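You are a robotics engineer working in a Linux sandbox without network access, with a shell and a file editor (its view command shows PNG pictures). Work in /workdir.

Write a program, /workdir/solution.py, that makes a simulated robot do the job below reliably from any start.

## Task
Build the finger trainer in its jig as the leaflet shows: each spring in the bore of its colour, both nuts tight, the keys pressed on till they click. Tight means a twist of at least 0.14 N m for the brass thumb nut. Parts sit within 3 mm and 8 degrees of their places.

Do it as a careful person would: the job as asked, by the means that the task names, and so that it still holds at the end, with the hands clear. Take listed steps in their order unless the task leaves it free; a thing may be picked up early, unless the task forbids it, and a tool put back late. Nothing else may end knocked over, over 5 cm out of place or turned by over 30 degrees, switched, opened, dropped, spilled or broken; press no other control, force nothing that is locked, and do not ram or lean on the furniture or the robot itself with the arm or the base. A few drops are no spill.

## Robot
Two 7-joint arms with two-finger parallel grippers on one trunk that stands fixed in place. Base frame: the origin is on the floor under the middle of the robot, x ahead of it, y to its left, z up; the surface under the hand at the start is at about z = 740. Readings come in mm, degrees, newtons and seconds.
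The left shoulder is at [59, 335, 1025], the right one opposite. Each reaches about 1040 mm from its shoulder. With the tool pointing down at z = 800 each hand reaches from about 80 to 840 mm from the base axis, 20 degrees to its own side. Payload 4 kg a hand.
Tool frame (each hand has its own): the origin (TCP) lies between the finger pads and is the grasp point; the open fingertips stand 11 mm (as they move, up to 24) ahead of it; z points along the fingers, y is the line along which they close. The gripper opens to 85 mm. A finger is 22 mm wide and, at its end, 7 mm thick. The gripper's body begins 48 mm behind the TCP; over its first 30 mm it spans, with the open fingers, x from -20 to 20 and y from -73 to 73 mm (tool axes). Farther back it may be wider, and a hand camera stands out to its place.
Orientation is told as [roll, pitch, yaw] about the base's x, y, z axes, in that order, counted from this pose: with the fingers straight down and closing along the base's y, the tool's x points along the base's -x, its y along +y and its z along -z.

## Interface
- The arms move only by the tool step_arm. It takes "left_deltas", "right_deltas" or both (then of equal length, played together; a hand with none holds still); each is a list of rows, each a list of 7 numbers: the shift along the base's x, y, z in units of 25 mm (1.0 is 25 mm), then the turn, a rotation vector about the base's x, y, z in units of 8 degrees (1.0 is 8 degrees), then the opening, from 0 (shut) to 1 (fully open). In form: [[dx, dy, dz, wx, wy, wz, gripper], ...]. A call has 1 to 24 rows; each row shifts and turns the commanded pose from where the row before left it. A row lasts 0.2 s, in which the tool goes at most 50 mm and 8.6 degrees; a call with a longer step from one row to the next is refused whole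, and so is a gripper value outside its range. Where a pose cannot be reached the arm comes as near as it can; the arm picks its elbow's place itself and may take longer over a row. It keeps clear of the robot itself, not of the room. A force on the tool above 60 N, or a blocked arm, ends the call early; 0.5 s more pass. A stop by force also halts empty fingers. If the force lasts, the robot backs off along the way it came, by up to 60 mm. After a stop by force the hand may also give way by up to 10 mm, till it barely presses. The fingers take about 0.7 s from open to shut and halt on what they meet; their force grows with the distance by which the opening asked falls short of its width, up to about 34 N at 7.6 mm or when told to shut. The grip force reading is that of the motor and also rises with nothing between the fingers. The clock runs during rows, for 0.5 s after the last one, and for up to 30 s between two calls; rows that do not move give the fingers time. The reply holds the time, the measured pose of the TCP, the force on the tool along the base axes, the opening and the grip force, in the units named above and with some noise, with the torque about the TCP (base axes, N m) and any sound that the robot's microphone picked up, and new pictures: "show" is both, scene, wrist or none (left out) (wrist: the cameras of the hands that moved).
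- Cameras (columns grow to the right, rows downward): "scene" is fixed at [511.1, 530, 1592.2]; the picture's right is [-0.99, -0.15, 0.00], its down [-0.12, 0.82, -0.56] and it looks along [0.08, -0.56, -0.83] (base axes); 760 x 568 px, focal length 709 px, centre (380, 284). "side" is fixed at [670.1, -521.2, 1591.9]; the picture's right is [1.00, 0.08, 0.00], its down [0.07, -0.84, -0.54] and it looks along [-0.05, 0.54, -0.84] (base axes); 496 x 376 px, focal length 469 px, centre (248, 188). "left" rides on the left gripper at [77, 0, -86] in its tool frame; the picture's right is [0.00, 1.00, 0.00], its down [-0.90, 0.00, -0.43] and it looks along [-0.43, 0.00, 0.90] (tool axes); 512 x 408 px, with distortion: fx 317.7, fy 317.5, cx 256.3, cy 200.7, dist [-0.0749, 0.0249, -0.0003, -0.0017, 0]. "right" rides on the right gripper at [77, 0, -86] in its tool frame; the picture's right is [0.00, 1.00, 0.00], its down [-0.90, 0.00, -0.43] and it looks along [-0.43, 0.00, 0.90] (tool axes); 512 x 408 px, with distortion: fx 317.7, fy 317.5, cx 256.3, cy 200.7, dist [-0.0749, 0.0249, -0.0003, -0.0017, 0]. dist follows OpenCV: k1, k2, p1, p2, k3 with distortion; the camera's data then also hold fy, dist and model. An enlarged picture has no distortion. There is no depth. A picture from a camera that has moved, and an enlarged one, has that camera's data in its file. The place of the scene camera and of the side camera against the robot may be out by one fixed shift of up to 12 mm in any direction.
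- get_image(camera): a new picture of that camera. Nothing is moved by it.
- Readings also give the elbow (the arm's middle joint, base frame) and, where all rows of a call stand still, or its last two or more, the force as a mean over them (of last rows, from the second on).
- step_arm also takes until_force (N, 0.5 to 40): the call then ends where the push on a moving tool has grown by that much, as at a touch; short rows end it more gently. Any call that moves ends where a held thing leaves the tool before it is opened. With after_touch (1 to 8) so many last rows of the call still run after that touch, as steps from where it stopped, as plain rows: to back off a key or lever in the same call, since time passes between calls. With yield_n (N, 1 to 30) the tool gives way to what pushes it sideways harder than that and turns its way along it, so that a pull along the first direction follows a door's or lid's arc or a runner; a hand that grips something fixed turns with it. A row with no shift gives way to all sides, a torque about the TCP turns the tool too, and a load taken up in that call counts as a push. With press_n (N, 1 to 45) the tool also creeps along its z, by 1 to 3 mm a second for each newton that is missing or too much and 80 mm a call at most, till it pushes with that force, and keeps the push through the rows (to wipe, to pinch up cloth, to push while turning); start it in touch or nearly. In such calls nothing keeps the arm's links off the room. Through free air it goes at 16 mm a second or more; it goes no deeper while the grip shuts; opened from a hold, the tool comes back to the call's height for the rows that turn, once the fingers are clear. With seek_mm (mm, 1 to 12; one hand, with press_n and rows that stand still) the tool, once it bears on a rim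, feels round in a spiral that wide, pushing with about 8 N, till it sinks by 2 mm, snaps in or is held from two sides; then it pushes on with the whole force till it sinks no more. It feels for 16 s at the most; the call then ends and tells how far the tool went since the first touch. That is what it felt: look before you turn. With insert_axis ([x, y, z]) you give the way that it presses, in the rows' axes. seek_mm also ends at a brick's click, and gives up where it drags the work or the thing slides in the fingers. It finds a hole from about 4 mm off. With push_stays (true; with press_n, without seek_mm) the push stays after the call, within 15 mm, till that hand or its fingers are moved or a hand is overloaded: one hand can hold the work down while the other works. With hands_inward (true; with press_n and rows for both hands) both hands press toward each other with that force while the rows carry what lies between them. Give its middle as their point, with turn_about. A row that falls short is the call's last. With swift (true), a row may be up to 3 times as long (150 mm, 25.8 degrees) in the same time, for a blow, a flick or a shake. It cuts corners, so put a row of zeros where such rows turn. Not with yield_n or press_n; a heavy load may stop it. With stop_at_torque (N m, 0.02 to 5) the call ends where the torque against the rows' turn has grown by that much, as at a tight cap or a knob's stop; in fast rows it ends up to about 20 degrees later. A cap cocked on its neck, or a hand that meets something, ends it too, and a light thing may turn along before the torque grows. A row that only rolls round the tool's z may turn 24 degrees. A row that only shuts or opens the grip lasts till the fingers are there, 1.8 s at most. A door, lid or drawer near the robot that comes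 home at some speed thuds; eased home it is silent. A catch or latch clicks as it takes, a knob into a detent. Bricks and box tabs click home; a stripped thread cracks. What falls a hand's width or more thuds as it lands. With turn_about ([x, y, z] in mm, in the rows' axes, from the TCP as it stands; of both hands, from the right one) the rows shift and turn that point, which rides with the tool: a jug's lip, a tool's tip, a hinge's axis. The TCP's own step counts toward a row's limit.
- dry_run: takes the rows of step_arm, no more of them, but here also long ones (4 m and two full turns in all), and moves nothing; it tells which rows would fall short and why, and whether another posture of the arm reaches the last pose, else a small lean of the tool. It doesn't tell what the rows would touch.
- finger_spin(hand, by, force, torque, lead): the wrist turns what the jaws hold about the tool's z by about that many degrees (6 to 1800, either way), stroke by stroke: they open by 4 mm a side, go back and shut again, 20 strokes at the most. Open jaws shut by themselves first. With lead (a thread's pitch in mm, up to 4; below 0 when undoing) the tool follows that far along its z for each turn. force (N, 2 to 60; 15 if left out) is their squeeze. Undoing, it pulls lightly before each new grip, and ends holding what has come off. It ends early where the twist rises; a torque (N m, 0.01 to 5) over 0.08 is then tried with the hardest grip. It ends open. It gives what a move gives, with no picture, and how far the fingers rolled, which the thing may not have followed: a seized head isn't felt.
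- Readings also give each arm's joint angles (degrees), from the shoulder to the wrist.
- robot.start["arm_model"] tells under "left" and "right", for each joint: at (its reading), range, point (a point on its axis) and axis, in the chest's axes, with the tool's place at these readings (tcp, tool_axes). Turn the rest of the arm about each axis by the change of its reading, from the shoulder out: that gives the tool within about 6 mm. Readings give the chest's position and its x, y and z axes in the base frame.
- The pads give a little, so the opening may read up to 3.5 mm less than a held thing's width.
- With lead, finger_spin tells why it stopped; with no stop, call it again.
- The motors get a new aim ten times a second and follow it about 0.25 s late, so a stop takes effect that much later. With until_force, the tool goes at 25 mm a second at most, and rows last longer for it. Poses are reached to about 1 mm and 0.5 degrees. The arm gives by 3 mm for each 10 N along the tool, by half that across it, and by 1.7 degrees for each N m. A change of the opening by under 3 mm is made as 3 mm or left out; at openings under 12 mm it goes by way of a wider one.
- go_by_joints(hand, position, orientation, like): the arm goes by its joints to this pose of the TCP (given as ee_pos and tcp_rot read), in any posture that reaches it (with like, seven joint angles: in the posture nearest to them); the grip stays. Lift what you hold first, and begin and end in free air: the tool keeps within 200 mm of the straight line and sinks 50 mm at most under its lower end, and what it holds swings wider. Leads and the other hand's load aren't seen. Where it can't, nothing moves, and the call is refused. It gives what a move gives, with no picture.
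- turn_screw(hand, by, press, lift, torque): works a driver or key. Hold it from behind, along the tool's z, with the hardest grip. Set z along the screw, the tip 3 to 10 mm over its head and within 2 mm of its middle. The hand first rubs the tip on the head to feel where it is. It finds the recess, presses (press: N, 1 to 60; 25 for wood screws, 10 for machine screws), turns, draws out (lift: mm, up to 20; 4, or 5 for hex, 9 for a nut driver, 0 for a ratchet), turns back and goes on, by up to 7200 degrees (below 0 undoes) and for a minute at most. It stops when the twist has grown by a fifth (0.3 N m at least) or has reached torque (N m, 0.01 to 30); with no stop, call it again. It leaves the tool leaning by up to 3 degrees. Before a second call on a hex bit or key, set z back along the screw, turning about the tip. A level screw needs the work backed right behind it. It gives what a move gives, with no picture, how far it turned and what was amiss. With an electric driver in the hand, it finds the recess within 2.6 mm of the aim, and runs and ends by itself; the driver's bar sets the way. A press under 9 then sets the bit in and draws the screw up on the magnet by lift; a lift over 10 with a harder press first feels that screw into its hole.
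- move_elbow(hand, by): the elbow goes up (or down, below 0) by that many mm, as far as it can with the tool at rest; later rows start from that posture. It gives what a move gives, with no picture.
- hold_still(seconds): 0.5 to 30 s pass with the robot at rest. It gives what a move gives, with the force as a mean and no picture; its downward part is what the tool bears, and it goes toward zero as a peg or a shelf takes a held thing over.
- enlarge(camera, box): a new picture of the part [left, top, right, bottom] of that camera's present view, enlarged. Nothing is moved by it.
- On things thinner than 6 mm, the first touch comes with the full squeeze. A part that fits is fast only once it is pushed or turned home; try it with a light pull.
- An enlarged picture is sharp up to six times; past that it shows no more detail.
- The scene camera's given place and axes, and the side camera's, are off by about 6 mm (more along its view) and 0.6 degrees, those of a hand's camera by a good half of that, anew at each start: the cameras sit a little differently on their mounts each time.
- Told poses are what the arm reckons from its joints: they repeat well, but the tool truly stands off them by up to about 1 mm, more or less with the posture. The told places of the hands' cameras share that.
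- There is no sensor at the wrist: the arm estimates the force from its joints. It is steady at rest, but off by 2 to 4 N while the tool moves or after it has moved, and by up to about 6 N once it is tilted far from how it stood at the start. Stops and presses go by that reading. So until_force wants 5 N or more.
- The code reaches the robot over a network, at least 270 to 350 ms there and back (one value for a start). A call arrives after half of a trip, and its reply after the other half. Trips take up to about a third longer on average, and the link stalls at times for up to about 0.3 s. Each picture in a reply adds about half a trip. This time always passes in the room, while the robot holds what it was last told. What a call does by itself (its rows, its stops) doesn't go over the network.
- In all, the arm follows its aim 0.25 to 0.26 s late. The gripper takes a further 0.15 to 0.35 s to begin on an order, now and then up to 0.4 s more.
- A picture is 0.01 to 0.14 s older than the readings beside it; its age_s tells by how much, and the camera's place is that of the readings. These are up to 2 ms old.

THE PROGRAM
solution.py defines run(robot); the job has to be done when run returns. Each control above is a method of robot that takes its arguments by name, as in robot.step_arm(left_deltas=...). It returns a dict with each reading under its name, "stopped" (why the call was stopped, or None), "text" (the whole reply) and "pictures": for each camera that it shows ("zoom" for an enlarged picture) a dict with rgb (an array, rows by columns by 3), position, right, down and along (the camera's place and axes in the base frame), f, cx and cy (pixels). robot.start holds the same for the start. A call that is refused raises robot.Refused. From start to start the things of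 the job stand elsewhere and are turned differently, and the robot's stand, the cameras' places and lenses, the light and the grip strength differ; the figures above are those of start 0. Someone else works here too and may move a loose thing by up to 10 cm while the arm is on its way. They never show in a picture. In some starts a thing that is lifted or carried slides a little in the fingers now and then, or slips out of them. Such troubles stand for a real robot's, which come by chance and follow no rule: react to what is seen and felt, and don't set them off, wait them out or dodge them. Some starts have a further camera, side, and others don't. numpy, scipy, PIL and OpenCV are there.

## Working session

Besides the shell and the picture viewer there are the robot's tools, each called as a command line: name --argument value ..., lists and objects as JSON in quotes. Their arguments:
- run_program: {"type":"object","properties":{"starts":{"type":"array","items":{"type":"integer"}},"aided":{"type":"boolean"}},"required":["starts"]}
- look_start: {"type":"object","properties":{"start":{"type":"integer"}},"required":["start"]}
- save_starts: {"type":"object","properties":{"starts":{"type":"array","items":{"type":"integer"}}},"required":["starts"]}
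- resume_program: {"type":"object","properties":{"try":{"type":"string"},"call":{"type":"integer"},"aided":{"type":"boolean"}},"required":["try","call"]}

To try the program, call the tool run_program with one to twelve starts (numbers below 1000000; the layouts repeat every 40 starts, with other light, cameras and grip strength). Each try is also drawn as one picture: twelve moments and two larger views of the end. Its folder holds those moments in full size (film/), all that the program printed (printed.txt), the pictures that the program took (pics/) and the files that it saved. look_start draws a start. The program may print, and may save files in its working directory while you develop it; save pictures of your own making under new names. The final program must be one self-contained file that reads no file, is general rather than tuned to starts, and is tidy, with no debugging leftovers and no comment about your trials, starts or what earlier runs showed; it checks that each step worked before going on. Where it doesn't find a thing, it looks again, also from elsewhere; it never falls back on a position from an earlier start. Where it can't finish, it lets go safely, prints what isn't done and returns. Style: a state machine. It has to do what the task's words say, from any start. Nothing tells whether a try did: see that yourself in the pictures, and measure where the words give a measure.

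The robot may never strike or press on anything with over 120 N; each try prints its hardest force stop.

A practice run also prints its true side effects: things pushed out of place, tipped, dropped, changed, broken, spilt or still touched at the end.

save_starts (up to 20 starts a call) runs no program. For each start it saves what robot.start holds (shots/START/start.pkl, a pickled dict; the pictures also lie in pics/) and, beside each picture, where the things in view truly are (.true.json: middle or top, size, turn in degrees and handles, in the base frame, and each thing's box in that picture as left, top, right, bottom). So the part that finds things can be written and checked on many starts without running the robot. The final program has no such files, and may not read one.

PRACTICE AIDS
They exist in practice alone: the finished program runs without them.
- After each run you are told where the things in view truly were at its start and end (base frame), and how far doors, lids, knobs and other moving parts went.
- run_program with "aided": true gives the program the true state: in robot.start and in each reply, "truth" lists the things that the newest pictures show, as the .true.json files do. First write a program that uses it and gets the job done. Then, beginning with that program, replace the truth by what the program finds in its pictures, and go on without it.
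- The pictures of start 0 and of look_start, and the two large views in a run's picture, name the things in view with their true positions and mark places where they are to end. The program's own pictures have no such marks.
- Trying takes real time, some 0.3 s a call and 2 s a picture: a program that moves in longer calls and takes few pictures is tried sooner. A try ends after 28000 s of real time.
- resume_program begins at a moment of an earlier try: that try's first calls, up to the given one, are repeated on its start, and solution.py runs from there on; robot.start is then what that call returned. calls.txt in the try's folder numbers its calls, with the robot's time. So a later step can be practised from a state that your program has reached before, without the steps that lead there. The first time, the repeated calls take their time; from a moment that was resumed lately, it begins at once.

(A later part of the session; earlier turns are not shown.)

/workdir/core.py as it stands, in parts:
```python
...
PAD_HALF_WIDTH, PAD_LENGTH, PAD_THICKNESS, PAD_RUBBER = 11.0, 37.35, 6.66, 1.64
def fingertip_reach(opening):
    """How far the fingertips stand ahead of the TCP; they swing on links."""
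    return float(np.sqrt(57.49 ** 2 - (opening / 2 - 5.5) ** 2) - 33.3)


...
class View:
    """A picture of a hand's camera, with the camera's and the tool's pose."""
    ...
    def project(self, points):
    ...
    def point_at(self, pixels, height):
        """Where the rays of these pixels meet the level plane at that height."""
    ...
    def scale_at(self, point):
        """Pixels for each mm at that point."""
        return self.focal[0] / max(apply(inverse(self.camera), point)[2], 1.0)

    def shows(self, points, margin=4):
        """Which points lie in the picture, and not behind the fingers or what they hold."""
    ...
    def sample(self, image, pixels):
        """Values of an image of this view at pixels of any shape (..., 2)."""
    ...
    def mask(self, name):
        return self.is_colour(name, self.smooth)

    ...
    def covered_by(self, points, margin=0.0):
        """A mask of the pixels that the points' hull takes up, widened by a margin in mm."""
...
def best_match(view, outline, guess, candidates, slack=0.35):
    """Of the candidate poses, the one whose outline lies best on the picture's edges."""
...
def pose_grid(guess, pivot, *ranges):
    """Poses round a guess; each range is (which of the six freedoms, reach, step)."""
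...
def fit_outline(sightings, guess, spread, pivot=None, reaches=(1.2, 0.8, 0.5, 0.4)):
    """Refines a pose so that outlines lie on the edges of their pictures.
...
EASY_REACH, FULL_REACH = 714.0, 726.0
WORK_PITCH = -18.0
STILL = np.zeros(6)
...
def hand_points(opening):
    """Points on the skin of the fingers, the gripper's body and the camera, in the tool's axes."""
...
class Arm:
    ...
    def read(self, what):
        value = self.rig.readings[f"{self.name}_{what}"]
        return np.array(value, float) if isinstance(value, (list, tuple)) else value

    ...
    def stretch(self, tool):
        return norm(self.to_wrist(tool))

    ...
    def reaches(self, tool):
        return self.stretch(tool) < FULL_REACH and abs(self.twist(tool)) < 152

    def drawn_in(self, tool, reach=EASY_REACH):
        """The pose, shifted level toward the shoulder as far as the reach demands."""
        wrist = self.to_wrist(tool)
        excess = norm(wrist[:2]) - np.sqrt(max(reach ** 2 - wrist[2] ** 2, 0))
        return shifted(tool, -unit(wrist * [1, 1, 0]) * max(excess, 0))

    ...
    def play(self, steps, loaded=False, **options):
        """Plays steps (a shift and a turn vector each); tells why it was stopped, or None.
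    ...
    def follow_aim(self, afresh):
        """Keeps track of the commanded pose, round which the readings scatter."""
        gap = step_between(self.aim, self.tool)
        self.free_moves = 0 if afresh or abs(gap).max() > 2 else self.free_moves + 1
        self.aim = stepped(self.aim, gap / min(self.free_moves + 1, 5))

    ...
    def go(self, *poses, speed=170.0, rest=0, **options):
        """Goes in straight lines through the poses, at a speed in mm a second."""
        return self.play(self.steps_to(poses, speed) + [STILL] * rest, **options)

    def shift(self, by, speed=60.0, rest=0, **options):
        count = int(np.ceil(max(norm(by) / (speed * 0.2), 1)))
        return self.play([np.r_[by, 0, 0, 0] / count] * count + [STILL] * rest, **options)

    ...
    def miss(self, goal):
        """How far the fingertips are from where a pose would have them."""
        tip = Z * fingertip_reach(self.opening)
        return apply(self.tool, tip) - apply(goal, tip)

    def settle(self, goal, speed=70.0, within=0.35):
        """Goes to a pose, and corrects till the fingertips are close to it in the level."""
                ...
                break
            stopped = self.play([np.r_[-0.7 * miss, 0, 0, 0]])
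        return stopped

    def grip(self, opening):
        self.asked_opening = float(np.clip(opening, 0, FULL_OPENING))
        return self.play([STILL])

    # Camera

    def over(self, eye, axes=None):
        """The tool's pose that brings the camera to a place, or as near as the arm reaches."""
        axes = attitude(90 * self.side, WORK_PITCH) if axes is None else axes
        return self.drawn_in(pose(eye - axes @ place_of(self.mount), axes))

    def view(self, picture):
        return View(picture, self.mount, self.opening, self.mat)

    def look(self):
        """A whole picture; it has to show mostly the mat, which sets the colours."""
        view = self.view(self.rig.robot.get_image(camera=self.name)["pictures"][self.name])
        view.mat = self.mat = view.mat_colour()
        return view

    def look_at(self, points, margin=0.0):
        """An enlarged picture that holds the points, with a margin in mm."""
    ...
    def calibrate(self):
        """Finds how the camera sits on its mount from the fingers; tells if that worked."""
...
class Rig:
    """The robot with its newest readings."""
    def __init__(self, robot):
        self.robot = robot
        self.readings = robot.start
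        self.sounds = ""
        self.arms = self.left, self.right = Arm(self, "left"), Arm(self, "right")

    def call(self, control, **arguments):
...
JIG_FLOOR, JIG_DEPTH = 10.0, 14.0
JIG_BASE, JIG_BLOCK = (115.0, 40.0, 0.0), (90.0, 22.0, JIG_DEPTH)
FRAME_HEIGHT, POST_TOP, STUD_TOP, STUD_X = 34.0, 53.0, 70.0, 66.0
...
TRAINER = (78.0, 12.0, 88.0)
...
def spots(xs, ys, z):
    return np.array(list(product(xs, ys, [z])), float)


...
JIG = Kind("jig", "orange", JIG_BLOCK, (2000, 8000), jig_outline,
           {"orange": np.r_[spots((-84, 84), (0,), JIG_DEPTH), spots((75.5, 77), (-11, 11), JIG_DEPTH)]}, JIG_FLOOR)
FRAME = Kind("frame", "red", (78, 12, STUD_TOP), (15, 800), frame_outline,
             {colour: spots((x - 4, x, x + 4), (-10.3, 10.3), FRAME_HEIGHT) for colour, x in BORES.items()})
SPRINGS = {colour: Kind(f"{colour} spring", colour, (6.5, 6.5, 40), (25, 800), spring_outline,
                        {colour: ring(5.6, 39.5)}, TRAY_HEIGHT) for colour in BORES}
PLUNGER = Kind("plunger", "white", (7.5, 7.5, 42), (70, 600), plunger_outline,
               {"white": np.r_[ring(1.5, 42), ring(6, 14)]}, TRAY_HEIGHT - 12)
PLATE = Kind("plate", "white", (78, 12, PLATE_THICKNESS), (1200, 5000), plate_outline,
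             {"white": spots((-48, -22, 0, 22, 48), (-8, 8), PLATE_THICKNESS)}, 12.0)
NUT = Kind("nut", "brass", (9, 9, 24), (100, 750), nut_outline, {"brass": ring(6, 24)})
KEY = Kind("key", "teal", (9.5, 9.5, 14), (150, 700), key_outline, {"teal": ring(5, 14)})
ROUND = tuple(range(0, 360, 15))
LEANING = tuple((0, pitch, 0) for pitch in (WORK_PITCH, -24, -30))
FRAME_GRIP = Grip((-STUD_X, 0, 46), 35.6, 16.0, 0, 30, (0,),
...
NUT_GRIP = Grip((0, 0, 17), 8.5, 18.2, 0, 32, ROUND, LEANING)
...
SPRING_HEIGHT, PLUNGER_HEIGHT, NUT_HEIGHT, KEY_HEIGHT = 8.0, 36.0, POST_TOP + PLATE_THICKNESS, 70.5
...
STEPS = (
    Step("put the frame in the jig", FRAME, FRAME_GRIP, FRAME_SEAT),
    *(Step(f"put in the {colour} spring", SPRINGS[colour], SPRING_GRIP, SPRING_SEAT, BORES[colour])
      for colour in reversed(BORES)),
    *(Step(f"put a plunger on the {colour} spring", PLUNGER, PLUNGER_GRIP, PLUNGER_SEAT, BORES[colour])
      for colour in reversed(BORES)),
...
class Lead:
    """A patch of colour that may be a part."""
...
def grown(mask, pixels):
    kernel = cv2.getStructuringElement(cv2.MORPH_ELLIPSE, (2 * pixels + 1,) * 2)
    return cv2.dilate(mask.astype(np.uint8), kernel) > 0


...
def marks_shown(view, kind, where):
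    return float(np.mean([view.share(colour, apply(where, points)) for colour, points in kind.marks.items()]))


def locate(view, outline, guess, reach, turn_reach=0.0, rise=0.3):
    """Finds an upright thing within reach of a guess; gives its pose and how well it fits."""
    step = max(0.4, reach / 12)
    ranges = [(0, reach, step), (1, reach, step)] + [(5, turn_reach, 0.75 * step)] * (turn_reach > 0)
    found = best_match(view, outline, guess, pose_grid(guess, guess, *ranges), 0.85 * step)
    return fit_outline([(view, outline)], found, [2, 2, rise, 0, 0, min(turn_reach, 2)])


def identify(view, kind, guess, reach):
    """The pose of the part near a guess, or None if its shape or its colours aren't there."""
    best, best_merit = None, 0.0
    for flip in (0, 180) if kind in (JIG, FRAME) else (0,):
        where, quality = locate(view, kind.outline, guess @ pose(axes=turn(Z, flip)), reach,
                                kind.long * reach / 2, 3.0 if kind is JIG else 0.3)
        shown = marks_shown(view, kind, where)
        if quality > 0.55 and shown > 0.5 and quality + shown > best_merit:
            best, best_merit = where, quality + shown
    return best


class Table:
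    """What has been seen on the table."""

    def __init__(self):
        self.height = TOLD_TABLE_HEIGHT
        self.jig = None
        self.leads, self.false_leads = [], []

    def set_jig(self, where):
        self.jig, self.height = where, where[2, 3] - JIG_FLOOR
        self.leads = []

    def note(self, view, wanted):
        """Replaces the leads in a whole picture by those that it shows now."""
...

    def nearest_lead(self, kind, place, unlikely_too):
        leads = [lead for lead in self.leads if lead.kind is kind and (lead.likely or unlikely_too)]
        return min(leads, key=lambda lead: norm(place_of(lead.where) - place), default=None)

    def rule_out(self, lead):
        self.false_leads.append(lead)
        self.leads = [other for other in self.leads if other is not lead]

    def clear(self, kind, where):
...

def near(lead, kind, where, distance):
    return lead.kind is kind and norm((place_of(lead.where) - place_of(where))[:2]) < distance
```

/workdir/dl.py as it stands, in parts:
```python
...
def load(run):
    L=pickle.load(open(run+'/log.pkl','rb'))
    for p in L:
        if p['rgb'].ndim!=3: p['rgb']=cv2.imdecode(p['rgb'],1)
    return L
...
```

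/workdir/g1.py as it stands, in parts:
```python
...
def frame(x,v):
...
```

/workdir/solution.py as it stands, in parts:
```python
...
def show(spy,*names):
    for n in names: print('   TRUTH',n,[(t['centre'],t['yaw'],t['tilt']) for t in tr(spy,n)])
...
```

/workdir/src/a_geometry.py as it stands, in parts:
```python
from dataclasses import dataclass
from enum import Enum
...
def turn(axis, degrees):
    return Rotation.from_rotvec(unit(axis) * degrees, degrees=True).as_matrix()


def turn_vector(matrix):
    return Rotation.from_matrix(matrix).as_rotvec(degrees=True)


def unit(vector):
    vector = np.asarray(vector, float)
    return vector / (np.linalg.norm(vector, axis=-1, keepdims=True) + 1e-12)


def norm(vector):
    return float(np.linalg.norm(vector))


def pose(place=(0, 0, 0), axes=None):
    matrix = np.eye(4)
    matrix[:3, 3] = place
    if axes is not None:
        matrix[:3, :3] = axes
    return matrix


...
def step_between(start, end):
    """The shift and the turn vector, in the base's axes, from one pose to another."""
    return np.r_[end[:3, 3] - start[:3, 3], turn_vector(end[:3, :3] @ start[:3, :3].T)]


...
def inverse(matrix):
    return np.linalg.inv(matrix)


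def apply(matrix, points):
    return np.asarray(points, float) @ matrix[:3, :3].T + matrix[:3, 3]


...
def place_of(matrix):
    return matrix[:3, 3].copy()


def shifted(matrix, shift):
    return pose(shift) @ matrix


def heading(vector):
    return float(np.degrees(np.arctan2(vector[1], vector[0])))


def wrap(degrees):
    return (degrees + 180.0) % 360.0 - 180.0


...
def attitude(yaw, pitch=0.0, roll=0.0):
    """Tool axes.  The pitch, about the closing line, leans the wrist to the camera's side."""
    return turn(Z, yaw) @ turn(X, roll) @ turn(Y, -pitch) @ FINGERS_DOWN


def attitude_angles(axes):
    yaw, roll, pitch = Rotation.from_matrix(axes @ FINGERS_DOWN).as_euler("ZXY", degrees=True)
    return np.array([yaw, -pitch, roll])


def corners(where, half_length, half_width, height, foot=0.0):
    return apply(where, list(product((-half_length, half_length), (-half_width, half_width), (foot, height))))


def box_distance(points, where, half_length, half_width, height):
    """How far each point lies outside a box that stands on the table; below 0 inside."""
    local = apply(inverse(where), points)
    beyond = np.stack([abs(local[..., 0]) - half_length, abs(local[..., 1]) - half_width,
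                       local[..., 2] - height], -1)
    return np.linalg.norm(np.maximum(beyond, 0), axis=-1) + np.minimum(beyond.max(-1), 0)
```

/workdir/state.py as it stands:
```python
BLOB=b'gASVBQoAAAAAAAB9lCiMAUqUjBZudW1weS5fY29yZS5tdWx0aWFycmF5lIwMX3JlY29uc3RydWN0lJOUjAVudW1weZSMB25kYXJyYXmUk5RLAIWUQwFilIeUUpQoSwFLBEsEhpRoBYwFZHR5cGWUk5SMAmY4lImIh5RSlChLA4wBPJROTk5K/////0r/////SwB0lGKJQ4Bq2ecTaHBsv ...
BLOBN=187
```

View /workdir/view/a.png

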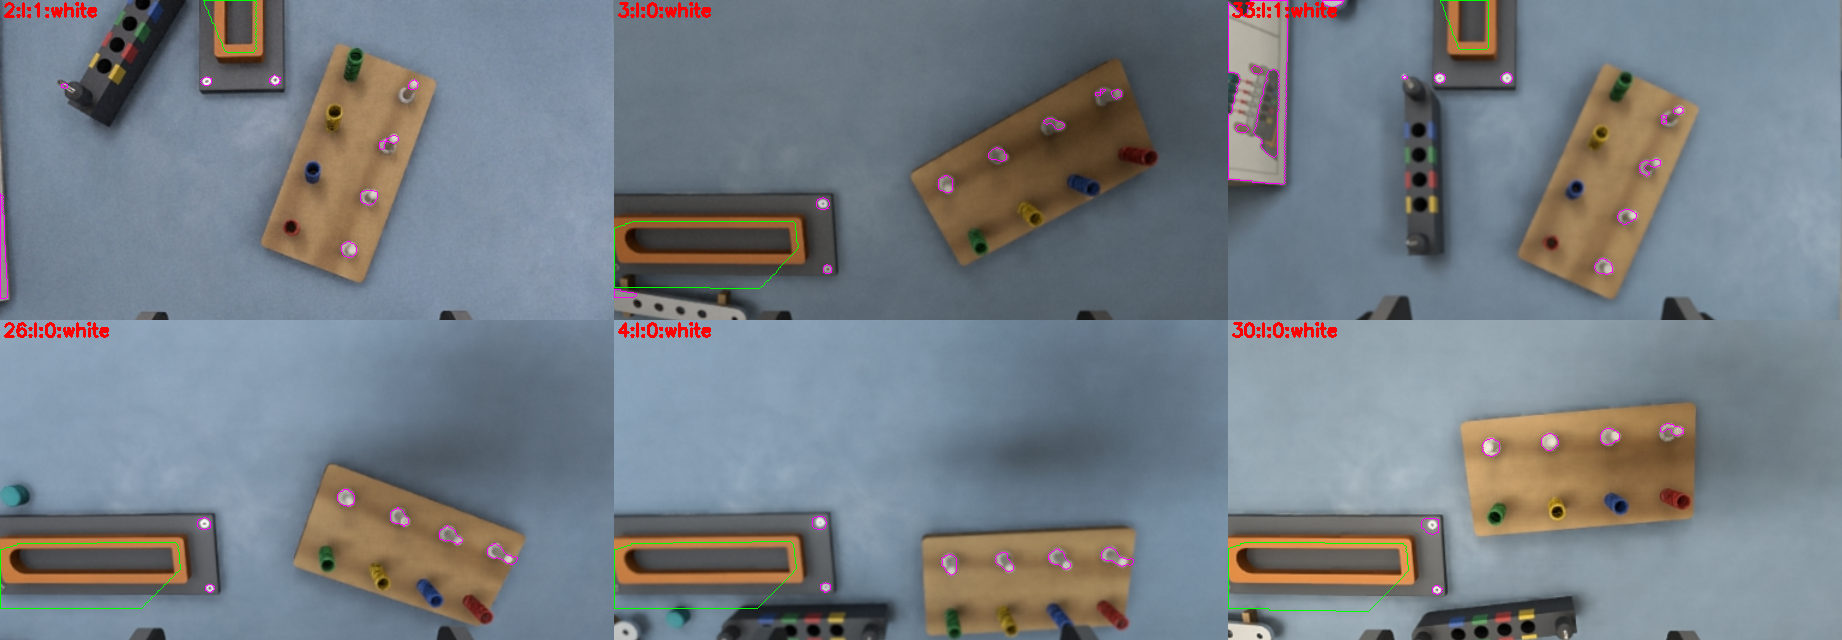

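```bash
cd /workdir && python3 - <<'EOF'
p='src/e_parts.py'; s=open(p).read()
s=s.replace("(7.5, 7.5, 42), (70, 600)","(7.5, 7.5, 42), (25, 600)")
s=s.replace("for pitch in (WORK_PITCH, -24, -30))","for pitch in (WORK_PITCH, -24, -12, -30, -6, 0, -38))")
a=s.index('def identify('); b=s.index('class Table:')
s=s[:a]+'''def identify(view, kind, guesses, reach):
    """The pose of the part near one of the guesses; None if its shape or its colours aren't there."""
    best, best_merit = None, 0.0
    for guess in guesses:
        where, quality = locate(view, kind.outline, guess, reach, kind.long * reach / 2, 3.0 if kind is JIG else 0.3)
        shown = marks_shown(view, kind, where)
        if quality > 0.55 and shown > 0.5 and quality + shown > best_merit:
            best, best_merit = where, quality + shown
    return best


def triangulate(views, outline, guess, turn_reach=0.0):
    """A thing's pose with its height, from a view from above and one from the robot's side."""
    where, _ = locate(views[0], outline, guess, 2.5, turn_reach)
    heights = pose_grid(where, pose(place_of(where)), (1, 1.6, 0.4), (2, 8, 0.4))
    return fit_outline([(view, outline) for view in views], best_match(views[1], outline, where, heights),
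                       [2, 2, 3, 0, 0, turn_reach])


def hold_seen(view, kind, grip, hold):
    """How a part sits in the fingers, in which it may have slid; None if it doesn't show."""
    guess = view.tool @ hold
    pads = pose(apply(guess, grip.waist), view.tool[:3, :3])
    tilt = 3.0 if kind.long else 0.5
    where, quality = fit_outline([(view, kind.outline)], guess, [1, 0.5, 1, tilt, 3, tilt * kind.long], pads,
                                 (2.5, 1.8, 1.2, 0.8, 0.5, 0.4))
    if quality < 0.7 or norm(apply(where, grip.waist) - place_of(pads)) > 1.2:
        slides = pose_grid(guess, pads, (0, 7, 0.7), (2, 9, 1.5), (4, 21, 1.5))
        slid, fit = fit_outline([(view, kind.outline)], best_match(view, kind.outline, guess, slides, 0.5),
                                [4, 0.5, 4, tilt, 8, tilt * kind.long], pads, (1.8, 1.2, 0.8, 0.5, 0.4))
        if fit > quality - 0.03:
            where, quality = slid, fit
    return inverse(view.tool) @ where if quality > 0.5 else None


'''+s[b:]
s=s.replace('''    def nearest_lead(self''','''    def guesses(self, view, lead):
        """The poses that a lead leaves open."""
        if lead.kind is JIG:
            return [lead.where, lead.where @ pose(axes=turn(Z, 180))]
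        if lead.kind is PLATE:
            off_its_rest = view.point_at(view.project(place_of(lead.where)), self.height)
            return [lead.where, pose(off_its_rest, lead.where[:3, :3])]
        return [lead.where]

    def nearest_lead(self''')
s=s.replace('''        self.jig = None
''','''        self.jig = self.work = None
''')
s=s.replace('''        self.jig, self.height = where, where[2, 3] - JIG_FLOOR
''','''        self.jig = self.work = where
        self.height = where[2, 3] - JIG_FLOOR
''')
s=s.replace('''    def rule_out(self, lead):
        self.false_leads.append(lead)
        self.leads = [other for other in self.leads if other is not lead]
''','''    def rule_out(self, lead):
        self.false_leads.append(lead)
        self.leads = [other for other in self.leads if not near(other, lead.kind, lead.where, 1)]
''')
s=s.replace('''def near(lead''','''def near(lead''')
open(p,'w').write(s)
EOF
cat > src/f_planning.py <<'EOF'


# ----------------------------------------------------------------------------
# Choosing a grip
# ----------------------------------------------------------------------------

HOVER, STANDOFF_HEIGHT = 32.0, 50.0
SET_DOWN_COST, ARM_CHANGE_COST, FAILED_GRIP_COST = 18.0, 6.0, 25.0


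@dataclass(eq=False)
class Plan:
    arm: Arm
    part: np.ndarray    # where the part stands
    hold: np.ndarray    # the part in the tool's axes
    flip: float | None  # its turn against the frame; None if it has to be set down and taken anew

    @property
    def grasp(self):
        return self.part @ inverse(self.hold)


def hold_for(grip, angles, lowest):
    """The part in the axes of a tool that has this attitude against it."""
    axes = attitude(*angles)
    tip_height = lowest + PAD_HALF_WIDTH * abs(axes[2, 0])
    depth = (grip.waist[2] - tip_height) / -axes[2, 2]
    return inverse(pose(grip.waist + axes[:, 2] * (depth - fingertip_reach(grip.width)), axes))


def standoff_from(tool, seat):
    """The pose, from the tool's at the entry, at which the camera sees the seat beside the part."""
    away, inward = seat.standoff
    return shifted(tool, Z * STANDOFF_HEIGHT - away * unit(tool[:3, 0] * [1, 1, 0]) - inward * X)


def strain(arm, *tools):
    """A cost that grows as the arm nears the end of its reach."""
    if not all(arm.reaches(tool) for tool in tools):
        return np.inf
    return max(max(arm.stretch(tool) for tool in tools) - 705, 0) / 3


class Planner:
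    """Chooses grips and free places, from a whole picture taken over a part."""

    def __init__(self, table, view, step, part):
        self.table, self.view, self.step, self.part = table, view, step, part
        taken = ~view.mask("mat") & ~view.covered_by(step.kind.box(part), 2)
        taken[view.free_rows:] = False
        in_tray = not step.kind.long and part[2, 3] > table.height + 2
        self.gaps = self.gaps_to(taken)
        self.gaps_here = self.gaps_to(taken & ~view.mask("wood")) if in_tray else self.gaps
        self.hand = hand_points(step.grip.opening)

    def gaps_to(self, taken):
        """For each pixel, how many mm it is from the nearest thing."""
        free = ~grown(~grown(~taken, 2), 2)
        return cv2.distanceTransform(free.astype(np.uint8), cv2.DIST_L2, 3) / self.view.scale_at(place_of(self.part))

    def crowding(self, tool, gaps):
        """A cost for a hand that comes near other things; endless if it meets the table or the jig."""
        points = apply(tool, self.hand)
        heights = points[:, 2] - self.table.height
        if heights.min() < 0.3 or any(box_distance(points, self.table.jig, *box).min() < 1.5
                                      for box in (JIG_BASE, JIG_BLOCK, TRAINER)):
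            return np.inf
        nearness = np.clip(1 - self.view.sample(gaps, self.view.project(points)) / 4, 0, 1)
        return float((nearness * np.clip(1 - heights / 75, 0, 1) ** 2).sum())

    def way_in(self, arm, hold, angles):
        """The cost of putting the part on as it is held, and its turn against the frame."""
        step, options = self.step, [(SET_DOWN_COST, None)]
        for flip in (0, 180) if 180 in step.grip.alike else (0,):
            entry = self.table.work @ pose([step.x, 0, step.seat.entry], turn(Z, flip)) @ inverse(hold)
            if angles[1] > -35:
                options.append((strain(arm, shifted(entry, Z * 15)), flip))
        return min(options, key=lambda option: option[0])

    def best_grip(self, arms, arm_at_work, failed):
        """The best plan for taking the part, or None; failed lists grasps that came to nothing."""
        grip, best, least = self.step.grip, None, np.inf
        for arm, (rank, angles) in product(arms, enumerate(grip.attitudes)):
            table_needs = 1 + (grip.opening / 2 + PAD_THICKNESS) * abs(np.sin(np.radians(angles[2])))
            lowest = max(grip.lowest, self.table.height + table_needs - self.part[2, 3])
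            if lowest > grip.lowest + 6:
                continue
            hold = hold_for(grip, angles, lowest)
            way_cost, flip = self.way_in(arm, hold, angles)
            for spin in grip.alike:
                plan = Plan(arm, self.part @ pose(axes=turn(Z, spin)), hold, flip)
                cost = (way_cost + 8 * rank / len(grip.attitudes) + ARM_CHANGE_COST * (arm is not arm_at_work)
                        + strain(arm, plan.grasp, shifted(plan.grasp, Z * HOVER))
                        + abs(wrap(attitude_angles(plan.grasp[:3, :3])[0] - 90 * arm.side)) / 60)
                if cost < least:
                    cost += self.crowding(plan.grasp, self.gaps_here) + FAILED_GRIP_COST * sum(
                        abs(step_between(plan.grasp, other)).max() < 20 for other in failed)
                if cost < least:
                    best, least = plan, cost
        return best

    def free_place(self, arm, hold):
        """Where the part can be set down as it is held, in easy reach; None if nowhere."""
        kind, best, least = self.step.kind, None, np.inf
        turns = [heading(self.table.work[:3, 0]) + spin for spin in self.step.grip.alike[::1 if kind.long else 3]]
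        for x, y in product(range(460, 680, 30), self.part[1, 3] + np.arange(-150, 151, 30)):
            for yaw in turns:
                where = pose([x, y, self.table.height], turn(Z, yaw))
                footprint = apply(where, spots(np.linspace(-1, 1, 9) * kind.size[0], (0,), 0))
                pixels = self.view.project(footprint)
                if not (self.view.shows(footprint, 15).all() and pixels[:, 1].max() < self.view.free_rows - 15):
                    continue
                room = min(self.view.sample(self.gaps, pixels).min(),
                           box_distance(footprint, self.table.jig, *JIG_BASE).min())
                tool = where @ inverse(hold)
                cost = (max(50 - room, 0) if room > 20 else np.inf) + strain(arm, tool) + norm(
                    step_between(arm.aim, tool)) / 40
                if cost < least:
                    cost += self.crowding(tool, self.gaps)
                if cost < least:
                    best, least = where, cost
        return best
EOF
cat > src/g_job.py <<'EOF'


# ----------------------------------------------------------------------------
# The state machine
# ----------------------------------------------------------------------------

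PARKING = (480.0, 340.0, 950.0)
LOOKOUTS_Y = (30, 200, 370, -30, -200, -370)
LOOKOUT_ROUNDS = ((690, 330), (610, 300), (740, 260))     # x of the camera, and its height over the table
OVERVIEW_HEIGHT, TRAVEL_HEIGHT = 290.0, 150.0
THREAD_PITCH, NUT_TORQUE = 0.8, 0.2
HARDEST_PRESS = 48.0


class State(Enum):
    PREPARE = "prepare"
    NEXT_STEP = "next_step"
    SEARCH = "search"
    FIND = "find"
    PICK = "pick"
    SET_DOWN = "set_down"
    AIM = "aim"
    INSERT = "insert"
    PRESS = "press"
    RELEASE = "release"
    CHECK = "check"
    LOST = "lost"
    TIGHTEN = "tighten"
    INSPECT = "inspect"
    GIVE_UP = "give_up"
    FINISH = "finish"
    DONE = "done"


MOST_VISITS = {State.FIND: 30, State.PICK: 9, State.AIM: 10, State.CHECK: 8, State.TIGHTEN: 6, State.INSPECT: 3}


class Job:
    """Each state is a method that does its share of the work and names the next state."""

    def __init__(self, robot):
        self.rig, self.table = Rig(robot), Table()
        self.arm = self.rig.left
        self.to_do = list(STEPS)
        self.trouble = ""
        self.lookout_visits = Counter()
        self.planner = self.plan = self.target = None
        self.begin_step()

    def run(self, state=State.PREPARE):
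        while state is not State.DONE:
            self.visits[state] += 1
            if self.visits[state] > MOST_VISITS.get(state, np.inf):
                state = self.fail(f"too many tries to {state.value}")
            try:
                state = getattr(self, state.value)()
            except self.rig.robot.Refused as refusal:
                state = State.DONE if state is State.FINISH else (
                    State.FINISH if state is State.GIVE_UP else self.fail(f"a move was refused: {refusal}"))

    # What the states share

    @property
    def step(self):
        return self.to_do[0]

    @property
    def wanted(self):
        return JIG if self.table.jig is None else self.step.kind

    @property
    def holding(self):
        return self.arm.asked_opening < self.step.grip.width - 2 < self.arm.opening < self.step.grip.width + 3

    def begin_step(self):
        self.visits, self.failed_grasps = Counter(), []
        self.hunch = place_of(self.arm.tool if self.table.jig is None else self.table.jig)
        self.begin_search(0)

    def begin_search(self, round_number):
        self.search_round, self.lookouts = round_number, list(LOOKOUTS_Y)

    def fail(self, trouble):
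        self.trouble = trouble
        return State.GIVE_UP

    def travel(self, goal):
        return self.arm.travel(goal, self.table.height + TRAVEL_HEIGHT)

    def park(self):
        arm = self.arm
        self.travel(pose(np.multiply(PARKING, [1, arm.side, 1]), attitude(90 * arm.side, WORK_PITCH)))

    def use(self, arm):
        if arm is not self.arm:
            self.park()
            self.arm = arm

    def use_arm_for(self, y, leeway):
        if y * self.arm.side < -leeway:
            self.use(self.rig.left if y > 0 else self.rig.right)

    def look_over(self, place, height=OVERVIEW_HEIGHT):
        """Takes a whole picture from above a place, and notes what it shows."""
        self.travel(self.arm.over([place[0], place[1] + 25 * self.arm.side, self.table.height + height]))
        view = self.arm.look()
        self.table.note(view, [JIG] if self.wanted is JIG else {step.kind for step in self.to_do})
        return view

    def two_views(self, box):
        """Enlarged pictures of a box on the jig, from above it and from the robot's side."""
        views = []
        for inward in (0, 110):
            self.travel(self.arm.over(box.mean(0) * [1, 1, 0] + [-inward, 25 * self.arm.side,
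                                                                 self.table.height + OVERVIEW_HEIGHT]))
            views.append(self.arm.look_at(box, 4))
        return views

    def on_frame(self, x, height):
        return self.table.work @ pose([x, 0, height])

    def tool_at(self, height):
        """The tool's pose that has the held part's foot at this height, in line with its seat."""
        return self.target @ pose(Z * height, turn(Z, self.plan.flip)) @ inverse(self.plan.hold)

    def held_height(self):
        return (inverse(self.target) @ self.arm.tool @ self.plan.hold)[2, 3]

    def standoff(self):
        return self.arm.drawn_in(standoff_from(self.tool_at(self.step.seat.entry), self.step.seat), FULL_REACH - 4)

    def find_base(self, reach=3.0):
        """Looks for what the step's part goes on; gives the seat's pose, or None if it doesn't show."""
        seat = self.step.seat
        guess = self.on_frame(self.step.x, seat.base_height)
        view = self.arm.look_at(corners(guess, *seat.base_size, 0.7 * seat.base_size[2]), 5)
        if self.holding:
            view.hidden = view.covered_by(self.step.kind.box(view.tool @ self.plan.hold), 0.5)
        base, quality = locate(view, seat.base, guess, reach, 1.5 * self.step.kind.long)
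        return base @ pose(-Z * seat.base_height) if quality > 0.5 else None

    # The states

    def prepare(self):
        """Brings both hands to their sides and finds how their cameras sit."""
        for self.arm in (self.rig.right, self.rig.left):
            self.park()
            for _ in range(3):
                if self.arm.calibrate():
                    break
                self.arm.shift([50, 0, 0], rest=1)
            else:
                return self.fail(f"the {self.arm.name} camera doesn't show its fingers")
        self.begin_step()
        self.hunch[1] = 1.0
        return State.SEARCH

    def next_step(self):
        self.to_do.pop(0)
        self.begin_step()
        if not self.to_do:
            return State.INSPECT
        return State.TIGHTEN if self.step.tighten else State.FIND

    def search(self):
        """Looks down from the next lookout; when all have been tried, begins anew from others."""
        if not self.lookouts:
            if self.search_round + 1 == len(LOOKOUT_ROUNDS):
                return self.fail(f"the {self.wanted.name} is nowhere to be seen")
            self.table.false_leads.clear()
            self.begin_search(self.search_round + 1)
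        y = min(self.lookouts, key=lambda y: abs(y - self.hunch[1]) + 150 * self.lookout_visits[y])
        self.lookouts.remove(y)
        self.lookout_visits[y] += 1
        self.use_arm_for(y, 0)
        x, height = LOOKOUT_ROUNDS[self.search_round]
        self.look_over([x, y], height)
        return State.FIND

    def find(self):
        """Follows up the nearest lead, and chooses a grip if it is the part."""
        kind, table = self.wanted, self.table
        lead = table.nearest_lead(kind, self.hunch, unlikely_too=not self.lookouts)
        if lead is None:
            self.visits[State.FIND] -= 1
            return State.SEARCH
        self.hunch = place_of(lead.where)
        self.use_arm_for(self.hunch[1], 20)
        table.leads.remove(lead)
        view = self.look_over(self.hunch)
        seen = table.nearest_lead(kind, self.hunch, unlikely_too=True)
        if seen is None or not near(seen, kind, lead.where, 30):
            return State.FIND
        where = identify(self.arm.look_at(kind.box(seen.where), 10), kind, table.guesses(view, seen), 7)
        if where is None:
            table.rule_out(seen)
            return State.FIND
        if kind is JIG:
            table.set_jig(where)
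            table.note(view, {step.kind for step in self.to_do})
            self.begin_step()
            return State.FIND
        self.planner = Planner(table, view, self.step, where)
        self.plan = self.planner.best_grip(self.rig.arms, self.arm, self.failed_grasps)
        if self.plan is None:
            table.rule_out(seen)
            return State.FIND
        return State.PICK

    def pick(self):
        """Looks again from close by, grips the part and lifts it."""
        plan, kind, grip = self.plan, self.step.kind, self.step.grip
        self.use(plan.arm)
        arm = self.arm
        arm.asked_opening = grip.opening
        self.travel(shifted(plan.grasp, Z * HOVER))
        part = identify(arm.look_at(kind.box(plan.part), 7), kind, [plan.part], 4)
        if part is None:
            self.failed_grasps.append(plan.grasp)
            return State.FIND
        plan.part = part
        arm.go(shifted(plan.grasp, Z * (HOVER - 6)), plan.grasp, speed=25, until_force=8)
        if norm(arm.miss(plan.grasp)) < 2.5:
            arm.grip(grip.squeeze)
        if not self.holding:
            self.failed_grasps.append(plan.grasp)
            arm.grip(grip.opening)
            arm.shift(Z * HOVER)
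            return State.FIND
        hold = inverse(arm.tool) @ part
        plan.hold = shifted(hold, -Y * apply(hold, grip.waist)[1])
        self.table.clear(kind, part)
        arm.shift(Z * HOVER)
        if not self.holding:
            return State.LOST
        self.target = self.on_frame(self.step.x, 0)
        return State.SET_DOWN if plan.flip is None else State.AIM

    def set_down(self):
        """Stands the part on a free place in easy reach, to take it anew."""
        arm, kind, grip, plan = self.arm, self.step.kind, self.step.grip, self.plan
        place = self.planner.free_place(arm, plan.hold)
        if place is None:
            return self.fail(f"there is no free place to set the {kind.name} down")
        above = shifted(place @ inverse(plan.hold), Z * HOVER)
        arm.travel(above, above[2, 3] + 80)
        if self.holding:
            seen = hold_seen(arm.look_at(kind.box(arm.tool @ plan.hold), 8), kind, grip, plan.hold)
            plan.hold = plan.hold if seen is None else seen
            down = place @ inverse(plan.hold)
            arm.go(shifted(down, Z * 6))
            arm.go(shifted(down, -Z * 3), speed=12, until_force=6)
        if not self.holding:
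            return State.LOST
        arm.grip(grip.opening)
        arm.shift(Z * HOVER)
        self.hunch = place_of(place)
        self.table.leads.append(Lead(kind, place, True))
        return State.FIND

    def aim(self):
        """Carries the part to beside its seat, and measures both from there."""
        arm, kind, plan = self.arm, self.step.kind, self.plan
        standoff = self.standoff()
        arm.travel(standoff, standoff[2, 3])
        if not self.holding:
            return State.LOST
        hold = hold_seen(arm.look_at(kind.box(arm.tool @ plan.hold), 8), kind, self.step.grip, plan.hold)
        if hold is None:
            return State.AIM
        plan.hold = hold
        target = self.find_base()
        if target is None:
            return State.AIM
        self.target = target
        return State.INSERT

    def insert(self):
        """Lowers the part onto its seat, feeling for the way in if it catches."""
        arm, kind, seat = self.arm, self.step.kind, self.step.seat
        arm.go(self.tool_at(seat.entry + (25 if kind.long else 15)))
        if self.holding:
            arm.settle(self.tool_at(seat.entry + 3))
        if not self.holding:
            return State.LOST
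        slack = min(2.5, 0.7 * (seat.entry - seat.height))
        if kind is NUT:
            arm.shift(-Z * (self.held_height() - seat.height + 2), speed=12)
        else:
            arm.shift(-Z * (self.held_height() - seat.height + 2), speed=15, until_force=7)
        if self.holding and self.held_height() > seat.height + slack:
            if kind is PLATE or self.held_height() > seat.entry - 2.5:
                arm.play([STILL] * 2, press_n=6, seek_mm=3, insert_axis=[0, 0, -1])
            if self.holding and seat.height + slack < self.held_height() < seat.entry - 2.5:
                arm.shift(-Z * (self.held_height() - seat.height + 2), speed=15, until_force=10)
            if self.holding and norm(arm.miss(self.tool_at(0))[:2]) > 1.5:
                arm.go(self.tool_at(self.held_height()), speed=10)
        if not self.holding:
            return State.RELEASE
        if self.held_height() > seat.height + slack:
            arm.shift(Z * (seat.entry + 12 - self.held_height()), speed=30)
            return State.AIM
        return State.PRESS if kind is KEY else State.RELEASE

    def press(self):
        """Pushes the key down, a little at a time and in line, till it clicks."""
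        arm = self.arm
        self.rig.sounds = ""
        while self.holding and not self.rig.sounds and arm.read("contact_force")[2] < HARDEST_PRESS:
            aside = arm.miss(self.tool_at(self.held_height())) * [1, 1, 0]
            if arm.shift(-0.7 * aside - 4 * Z, speed=12, loaded=True) or arm.tool[2, 3] - arm.aim[2, 3] > 50:
                break
        if self.holding:
            arm.shift(-2 * Z, speed=12, loaded=True)
            arm.go(self.tool_at(self.held_height()), speed=30)
        return State.RELEASE

    def release(self):
        """Opens the fingers and draws back to where the seat shows."""
        arm, standoff = self.arm, self.standoff()
        arm.grip(self.step.grip.width + 10)
        clear = arm.drawn_in(shifted(arm.aim, Z * min(standoff[2, 3] - arm.aim[2, 3], 45)), FULL_REACH)
        arm.go(clear, standoff, speed=90, rest=1)
        return State.CHECK

    def check(self):
        """Sees whether the part is on its seat."""
        step, seat = self.step, self.step.seat
        heights = (seat.height, KEY_HEIGHT) if step.kind is KEY else (seat.height,)
        view = self.arm.look_at(step.kind.box(self.target @ pose(Z * seat.height)), 7)
        for height in heights[::-1]:
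            guess = self.target @ pose(Z * height)
            where, quality = locate(view, seat.fitted, guess, 2, 1.0 * step.kind.long)
            if quality > 0.5 and marks_shown(view, step.kind, where) > 0.5:
                if step.kind is FRAME:
                    self.table.work = where
                return State.NEXT_STEP
        if self.find_base() is not None:
            return State.LOST
        self.arm.shift(self.arm.side * Y * 10 - X * 10, rest=1)
        return State.CHECK

    def lost(self):
        """The part has left the fingers: looks first at the place under the hand."""
        self.hunch = apply(self.arm.tool, Z * fingertip_reach(0)) * [1, 1, 0] + Z * self.table.height
        self.arm.grip(self.step.grip.opening)
        self.table.false_leads.clear()
        self.begin_search(0)
        self.look_over(self.hunch)
        return State.FIND

    def tighten(self):
        """Spins the nut down with the wrist till the twist is reached, and sees that it is down."""
        seat = self.on_frame(self.step.x, NUT_HEIGHT)
        self.use_arm_for(seat[1, 3], 0)
        arm = self.arm
        views = self.two_views(corners(seat, 14, 14, 30))
        nut, quality = triangulate(views, nut_top_outline, shifted(seat, Z * 2))
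        if quality < 0.5:
            return State.TIGHTEN
        if self.rig.twist_reached and nut[2, 3] - seat[2, 3] < 1.8:
            self.rig.twist_reached = False
            return State.NEXT_STEP
        grasp = pose(place_of(nut) + Z * (12 + fingertip_reach(NUT_GRIP.width)), attitude(90 * arm.side))
        arm.asked_opening = NUT_GRIP.width + 10
        self.travel(shifted(grasp, Z * 25))
        arm.settle(shifted(grasp, Z * 15))
        arm.go(grasp, speed=25, until_force=8)
        arm.settle(grasp)
        self.rig.twist_reached = False
        for _ in range(5):
            stopped = arm.spin(1440, THREAD_PITCH, 15, NUT_TORQUE)
            if stopped:
                self.rig.twist_reached = "torque" in stopped
                break
        if self.rig.twist_reached:
            arm.spin(30, THREAD_PITCH, 30, 1.5 * NUT_TORQUE)
        arm.shift(Z * 30)
        return State.TIGHTEN

    def inspect(self):
        """Measures how high the nuts and the keys stand on the plate."""
        views = self.two_views(corners(self.table.work, *TRAINER, POST_TOP))
        plate, _ = triangulate(views, plate_edge_outline, self.on_frame(0, POST_TOP), 1.0)
        for step in STEPS:
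            if step.kind is KEY or step.tighten:
                height = KEY_HEIGHT if step.kind is KEY else NUT_HEIGHT
                where, quality = triangulate(views, step.seat.fitted, plate @ pose([step.x, 0, height - POST_TOP]))
                if quality < 0.4 or where[2, 3] - plate[2, 3] > height - POST_TOP + 2:
                    self.to_do.append(step)
        return self.fail("it doesn't sit as low as it should") if self.to_do else State.FINISH

    def give_up(self):
        """Sets down what is held, and tells what is left."""
        print(f"Stopped: {self.trouble}. Not done:", "; ".join(step.text for step in self.to_do))
        if self.to_do and self.holding:
            self.set_down()
        return State.FINISH

    def finish(self):
        self.park()
        if not self.to_do:
            print("The finger trainer is built.")
        return State.DONE


def run(robot):
    Job(robot).run()
EOF
python3 - <<'EOF'
p='/workdir/src/c_arm.py'; s=open(p).read()
s=s.replace('''    # Camera
''','''    def spin(self, degrees, lead, force, torque):
        """Turns what is between the jaws, stroke by stroke; tells why it stopped, or None."""
        stopped = self.rig.call("finger_spin", hand=self.name, by=degrees, lead=lead, force=force, torque=torque)
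        self.asked_opening = self.opening
        self.follow_aim(afresh=True)
        return stopped

    # Camera
''')
s=s.replace('''        self.sounds = ""
''','''        self.sounds = ""
        self.twist_reached = False
''')
open(p,'w').write(s)
p='/workdir/src/a_geometry.py'; s=open(p).read()
s=s.replace("from dataclasses","from collections import Counter\nfrom dataclasses")
open(p,'w').write(s)
EOF
cat > src/z_dev.py <<'EOF'


# ---- development harness
import pickle, time, io, base64, traceback, sys
np.set_printoptions(precision=2, suppress=True, linewidth=200)
KNOWN=('time','_ee_pos','_tcp_rot','_contact_force','_ft_torque','_grip_width','_grip_force','_joint angles','_elbow','chest','allow a turn','mean force','stopped')
LOG=[]
def say(*a): LOG.append(' '.join(map(str,a)))
class Spy:
    def __init__(s,robot):
        s.r=robot; s.start=robot.start; s.Refused=robot.Refused; s.log=[]; s.last=robot.start; s.tag=''; s.n=0; s.truth=robot.start.get('truth'); s.extra={'fits':[],'states':{}}; s.notes=[]
    def __getattr__(s,name):
        f=getattr(s.r,name)
        def call(**kw):
            try: r=f(**kw)
            except Exception as e: say('  REFUSED',name,e); s.n+=1; raise
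            s.n+=1
            if r.get('truth'): s.truth=r['truth']
            if 'time' in r and name not in('enlarge','get_image'):
                s.last=r
                h=kw.get('hand') or ('left' if 'left_deltas' in kw else 'right')
                extra=[l for l in r['text'].split('\n') if not any(k in l.split(':')[0] for k in KNOWN)]
                o={k:v for k,v in kw.items() if 'deltas' not in k and k not in('hand','insert_axis')}
                rows=kw.get(h+'_deltas'); d=''
                if rows: d=f"{len(rows)}x {(np.sum(rows,0)[:3]*25).round(1)}"
                say(f"  #{s.n} {r['time']:.1f} {h[0]} {name if name!='step_arm' else ''} {d} {o or ''} -> {r[h+'_ee_pos']} {r[h+'_tcp_rot']} F{r[h+'_contact_force']} w{r[h+'_grip_width']}",(r['stopped'] or '').split('; the commanded')[0],' | '.join(extra))
            for c,p in (r.get('pictures') or {}).items():
                p['index']=len(s.log); q=dict(p); q['cam']=kw.get('camera',c); q['tag']=s.tag; q['call']=s.n; q['truth']=r.get('truth')
                q['rgb']=cv2.imencode('.jpg',p['rgb'],[cv2.IMWRITE_JPEG_QUALITY,97,cv2.IMWRITE_JPEG_SAMPLING_FACTOR,cv2.IMWRITE_JPEG_SAMPLING_FACTOR_444])[1]
                s.log.append(q)
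            return r
        return call
    def save(s):
        pickle.dump(s.log,open('log.pkl','wb')); pickle.dump(s.extra,open('extra.pkl','wb')); open('trace.txt','w').write('\n'.join(LOG)+'\n')
def desc(T): return f"{T[:3,3]} yaw {heading(T[:3,0]):.1f} lean {np.degrees(T[:2,2]).round(1)}"
def six(T): return np.r_[T[:3,3],turn_vector(T[:3,:3])]
def named():
    G=globals(); N={k:v for k,v in G.items() if isinstance(v,(Kind,Grip,Seat))}
    N.update({'spring'+k:v for k,v in SPRINGS.items()}); N.update({f'step{i}':v for i,v in enumerate(STEPS)}); N.update({'state'+v.name:v for v in State})
    N.update({'class'+k:v for k,v in G.items() if isinstance(v,type) and v.__module__==Job.__module__})
    return N
def freeze(job,state):
    N={id(v):k for k,v in named().items()}; b=io.BytesIO()
    class P(pickle.Pickler):
        def persistent_id(s,o):
            if isinstance(o,Spy): return 'spy'
            if isinstance(o,dict) and ('text' in o and 'pictures' in o): return 'start'
            if isinstance(o,np.ndarray) and o.size>3000: return 'none'
            return N.get(id(o))
    P(b).dump((job,state)); return b.getvalue()
def thaw(blob,spy):
    N=dict(named(),spy=spy,start=spy.start,none=None)
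    class U(pickle.Unpickler):
        def persistent_load(s,k): return N[k]
    return U(io.BytesIO(blob)).load()
def instrument(spy):
    G=globals(); init=View.__init__; fit=fit_outline; view=Arm.view
    def arm_view(arm,picture):
        v=view(arm,picture); v.index=picture.get('index')
        if v.index is not None: spy.log[v.index].update(mount=arm.mount,opening=v.opening,mat=arm.mat)
        return v
    Arm.view=arm_view
    def fit2(sightings,guess,*a,**k):
        T,q=fit(sightings,guess,*a,**k); o=sightings[0][1].__name__
        for v,_ in sightings: spy.extra['fits'].append((getattr(v,'index',None),o,T,q))
        say(f"    fit{len(spy.extra['fits'])-1} pic{getattr(sightings[0][0],'index',None)} {o} {desc(T)} q{q:.2f}")
        return T,q
    G['fit_outline']=fit2
    ms=marks_shown
    def ms2(*a):
        r=ms(*a); LOG[-1]+=f" marks {r:.2f}"; return r
    G['marks_shown']=ms2
    hs=hold_seen
    def hs2(view,kind,grip,hold):
        r=hs(view,kind,grip,hold)
        if r is not None: say('    hold change',(apply(r,grip.waist)-apply(hold,grip.waist)),turn_vector(r[:3,:3]@hold[:3,:3].T))
        return r
    G['hold_seen']=hs2
    def wrapstate(state):
        f=getattr(Job,state.value)
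        def g(job):
            if state in(State.NEXT_STEP,State.FIND,State.SEARCH,State.TIGHTEN,State.AIM,State.INSERT,State.LOST,State.PICK,State.CHECK,State.INSPECT): spy.extra['states'].setdefault(spy.n,freeze(job,state))
            spy.tag=state.value+' '+(job.wanted.name if job.to_do else '')
            say(f"{state.name} [{job.step.text if job.to_do else ''}] call {spy.n} t={spy.last['time']:.0f}")
            t0=time.process_time(); r=f(job)
            if state is State.FIND and r is State.PICK: say('    plan',job.plan.arm.name,attitude_angles(job.plan.grasp[:3,:3]),'flip',job.plan.flip,'stretch %.0f'%job.plan.arm.stretch(job.plan.grasp),'cpu %.1f'%(time.process_time()-t0))
            if state in(State.INSERT,State.PRESS): say('    held at',(inverse(job.target)@job.arm.tool@job.plan.hold)[:3,3])
            usual={'FIND':'PICK SEARCH','PICK':'AIM','AIM':'INSERT','INSERT':'RELEASE PRESS','CHECK':'NEXT_STEP'}.get(state.name)
            if usual and r.name not in usual and job.to_do: spy.notes.append(f"{len(STEPS)-len(job.to_do)}:{state.name}>{r.name}@{spy.n}")
            if spy.truth and job.to_do and state in(State.PICK,State.AIM,State.INSERT,State.CHECK,State.LOST,State.TIGHTEN):
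                say('    TRUTH',[(t['centre'],t['yaw'],t['tilt']) for t in spy.truth if job.step.kind.name in t['name']])
            return r
        setattr(Job,state.value,g)
    for st in State:
        if st is not State.DONE: wrapstate(st)
def run(robot):
    spy=Spy(robot); instrument(spy); t0=time.time()
    try:
        if globals().get('BLOB'):
            job,state=thaw(base64.b64decode(BLOB),spy); spy.n=BLOBN
        else: job,state=Job(spy),State.PREPARE
        if 'tweak' in globals(): state=tweak(job,state) or state
        job.run(state)
    except BaseException:
        say(traceback.format_exc()); raise
    finally:
        spy.save(); print(' '.join(spy.notes),f"| sim {spy.last['time']:.0f}s real {time.time()-t0:.0f}s calls {spy.n}")
EOF
cat > build.sh <<'EOF'
#!/bin/bash
# build.sh [extra files]: development build
cat src/[a-y]_*.py src/z_dev.py "$@" > solution.py
cat src/[a-y]_*.py src/z_dev.py > core.py
python3 -c "import solution"
EOF
cat > mkstate.py <<'EOF'
import sys,glob,pickle,base64
E=pickle.load(open(glob.glob('runs/'+sys.argv[1]+'*')[0]+'/extra.pkl','rb')); n=int(sys.argv[2])
open('state.py','w').write(f"BLOB={base64.b64encode(E['states'][n])!r}\nBLOBN={n}\n")
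EOF
./build.sh; python3 --version; python3 - <<'EOF'
import pickle
s=pickle.load(open('/workdir/shots/0/start.pkl','rb')); print(s.keys()); print(s['arm_model']['left'].keys(), s['chest position'], s['arm_model']['left']['point'][1])
EOF
```

```text
Python 3.13.15
dict_keys(['stopped', 'text', 'time', 'left_ee_pos', 'left_tcp_rot', 'left_contact_force', 'left_ft_torque', 'left_grip_width', 'left_grip_force', 'left_joint angles', 'left_elbow', 'right_ee_pos', 'right_tcp_rot', 'right_contact_force', 'right_ft_torque', 'right_grip_width', 'right_grip_force', 'right_joint angles', 'right_elbow', 'chest position', 'chest axes', 'pictures', 'arm_model'])
dict_keys(['at', 'range', 'point', 'axis', 'slides', 'tcp', 'tool_axes']) [0.0, 0.2, 1024.7] [58.8, 335.2, 0.0]
```

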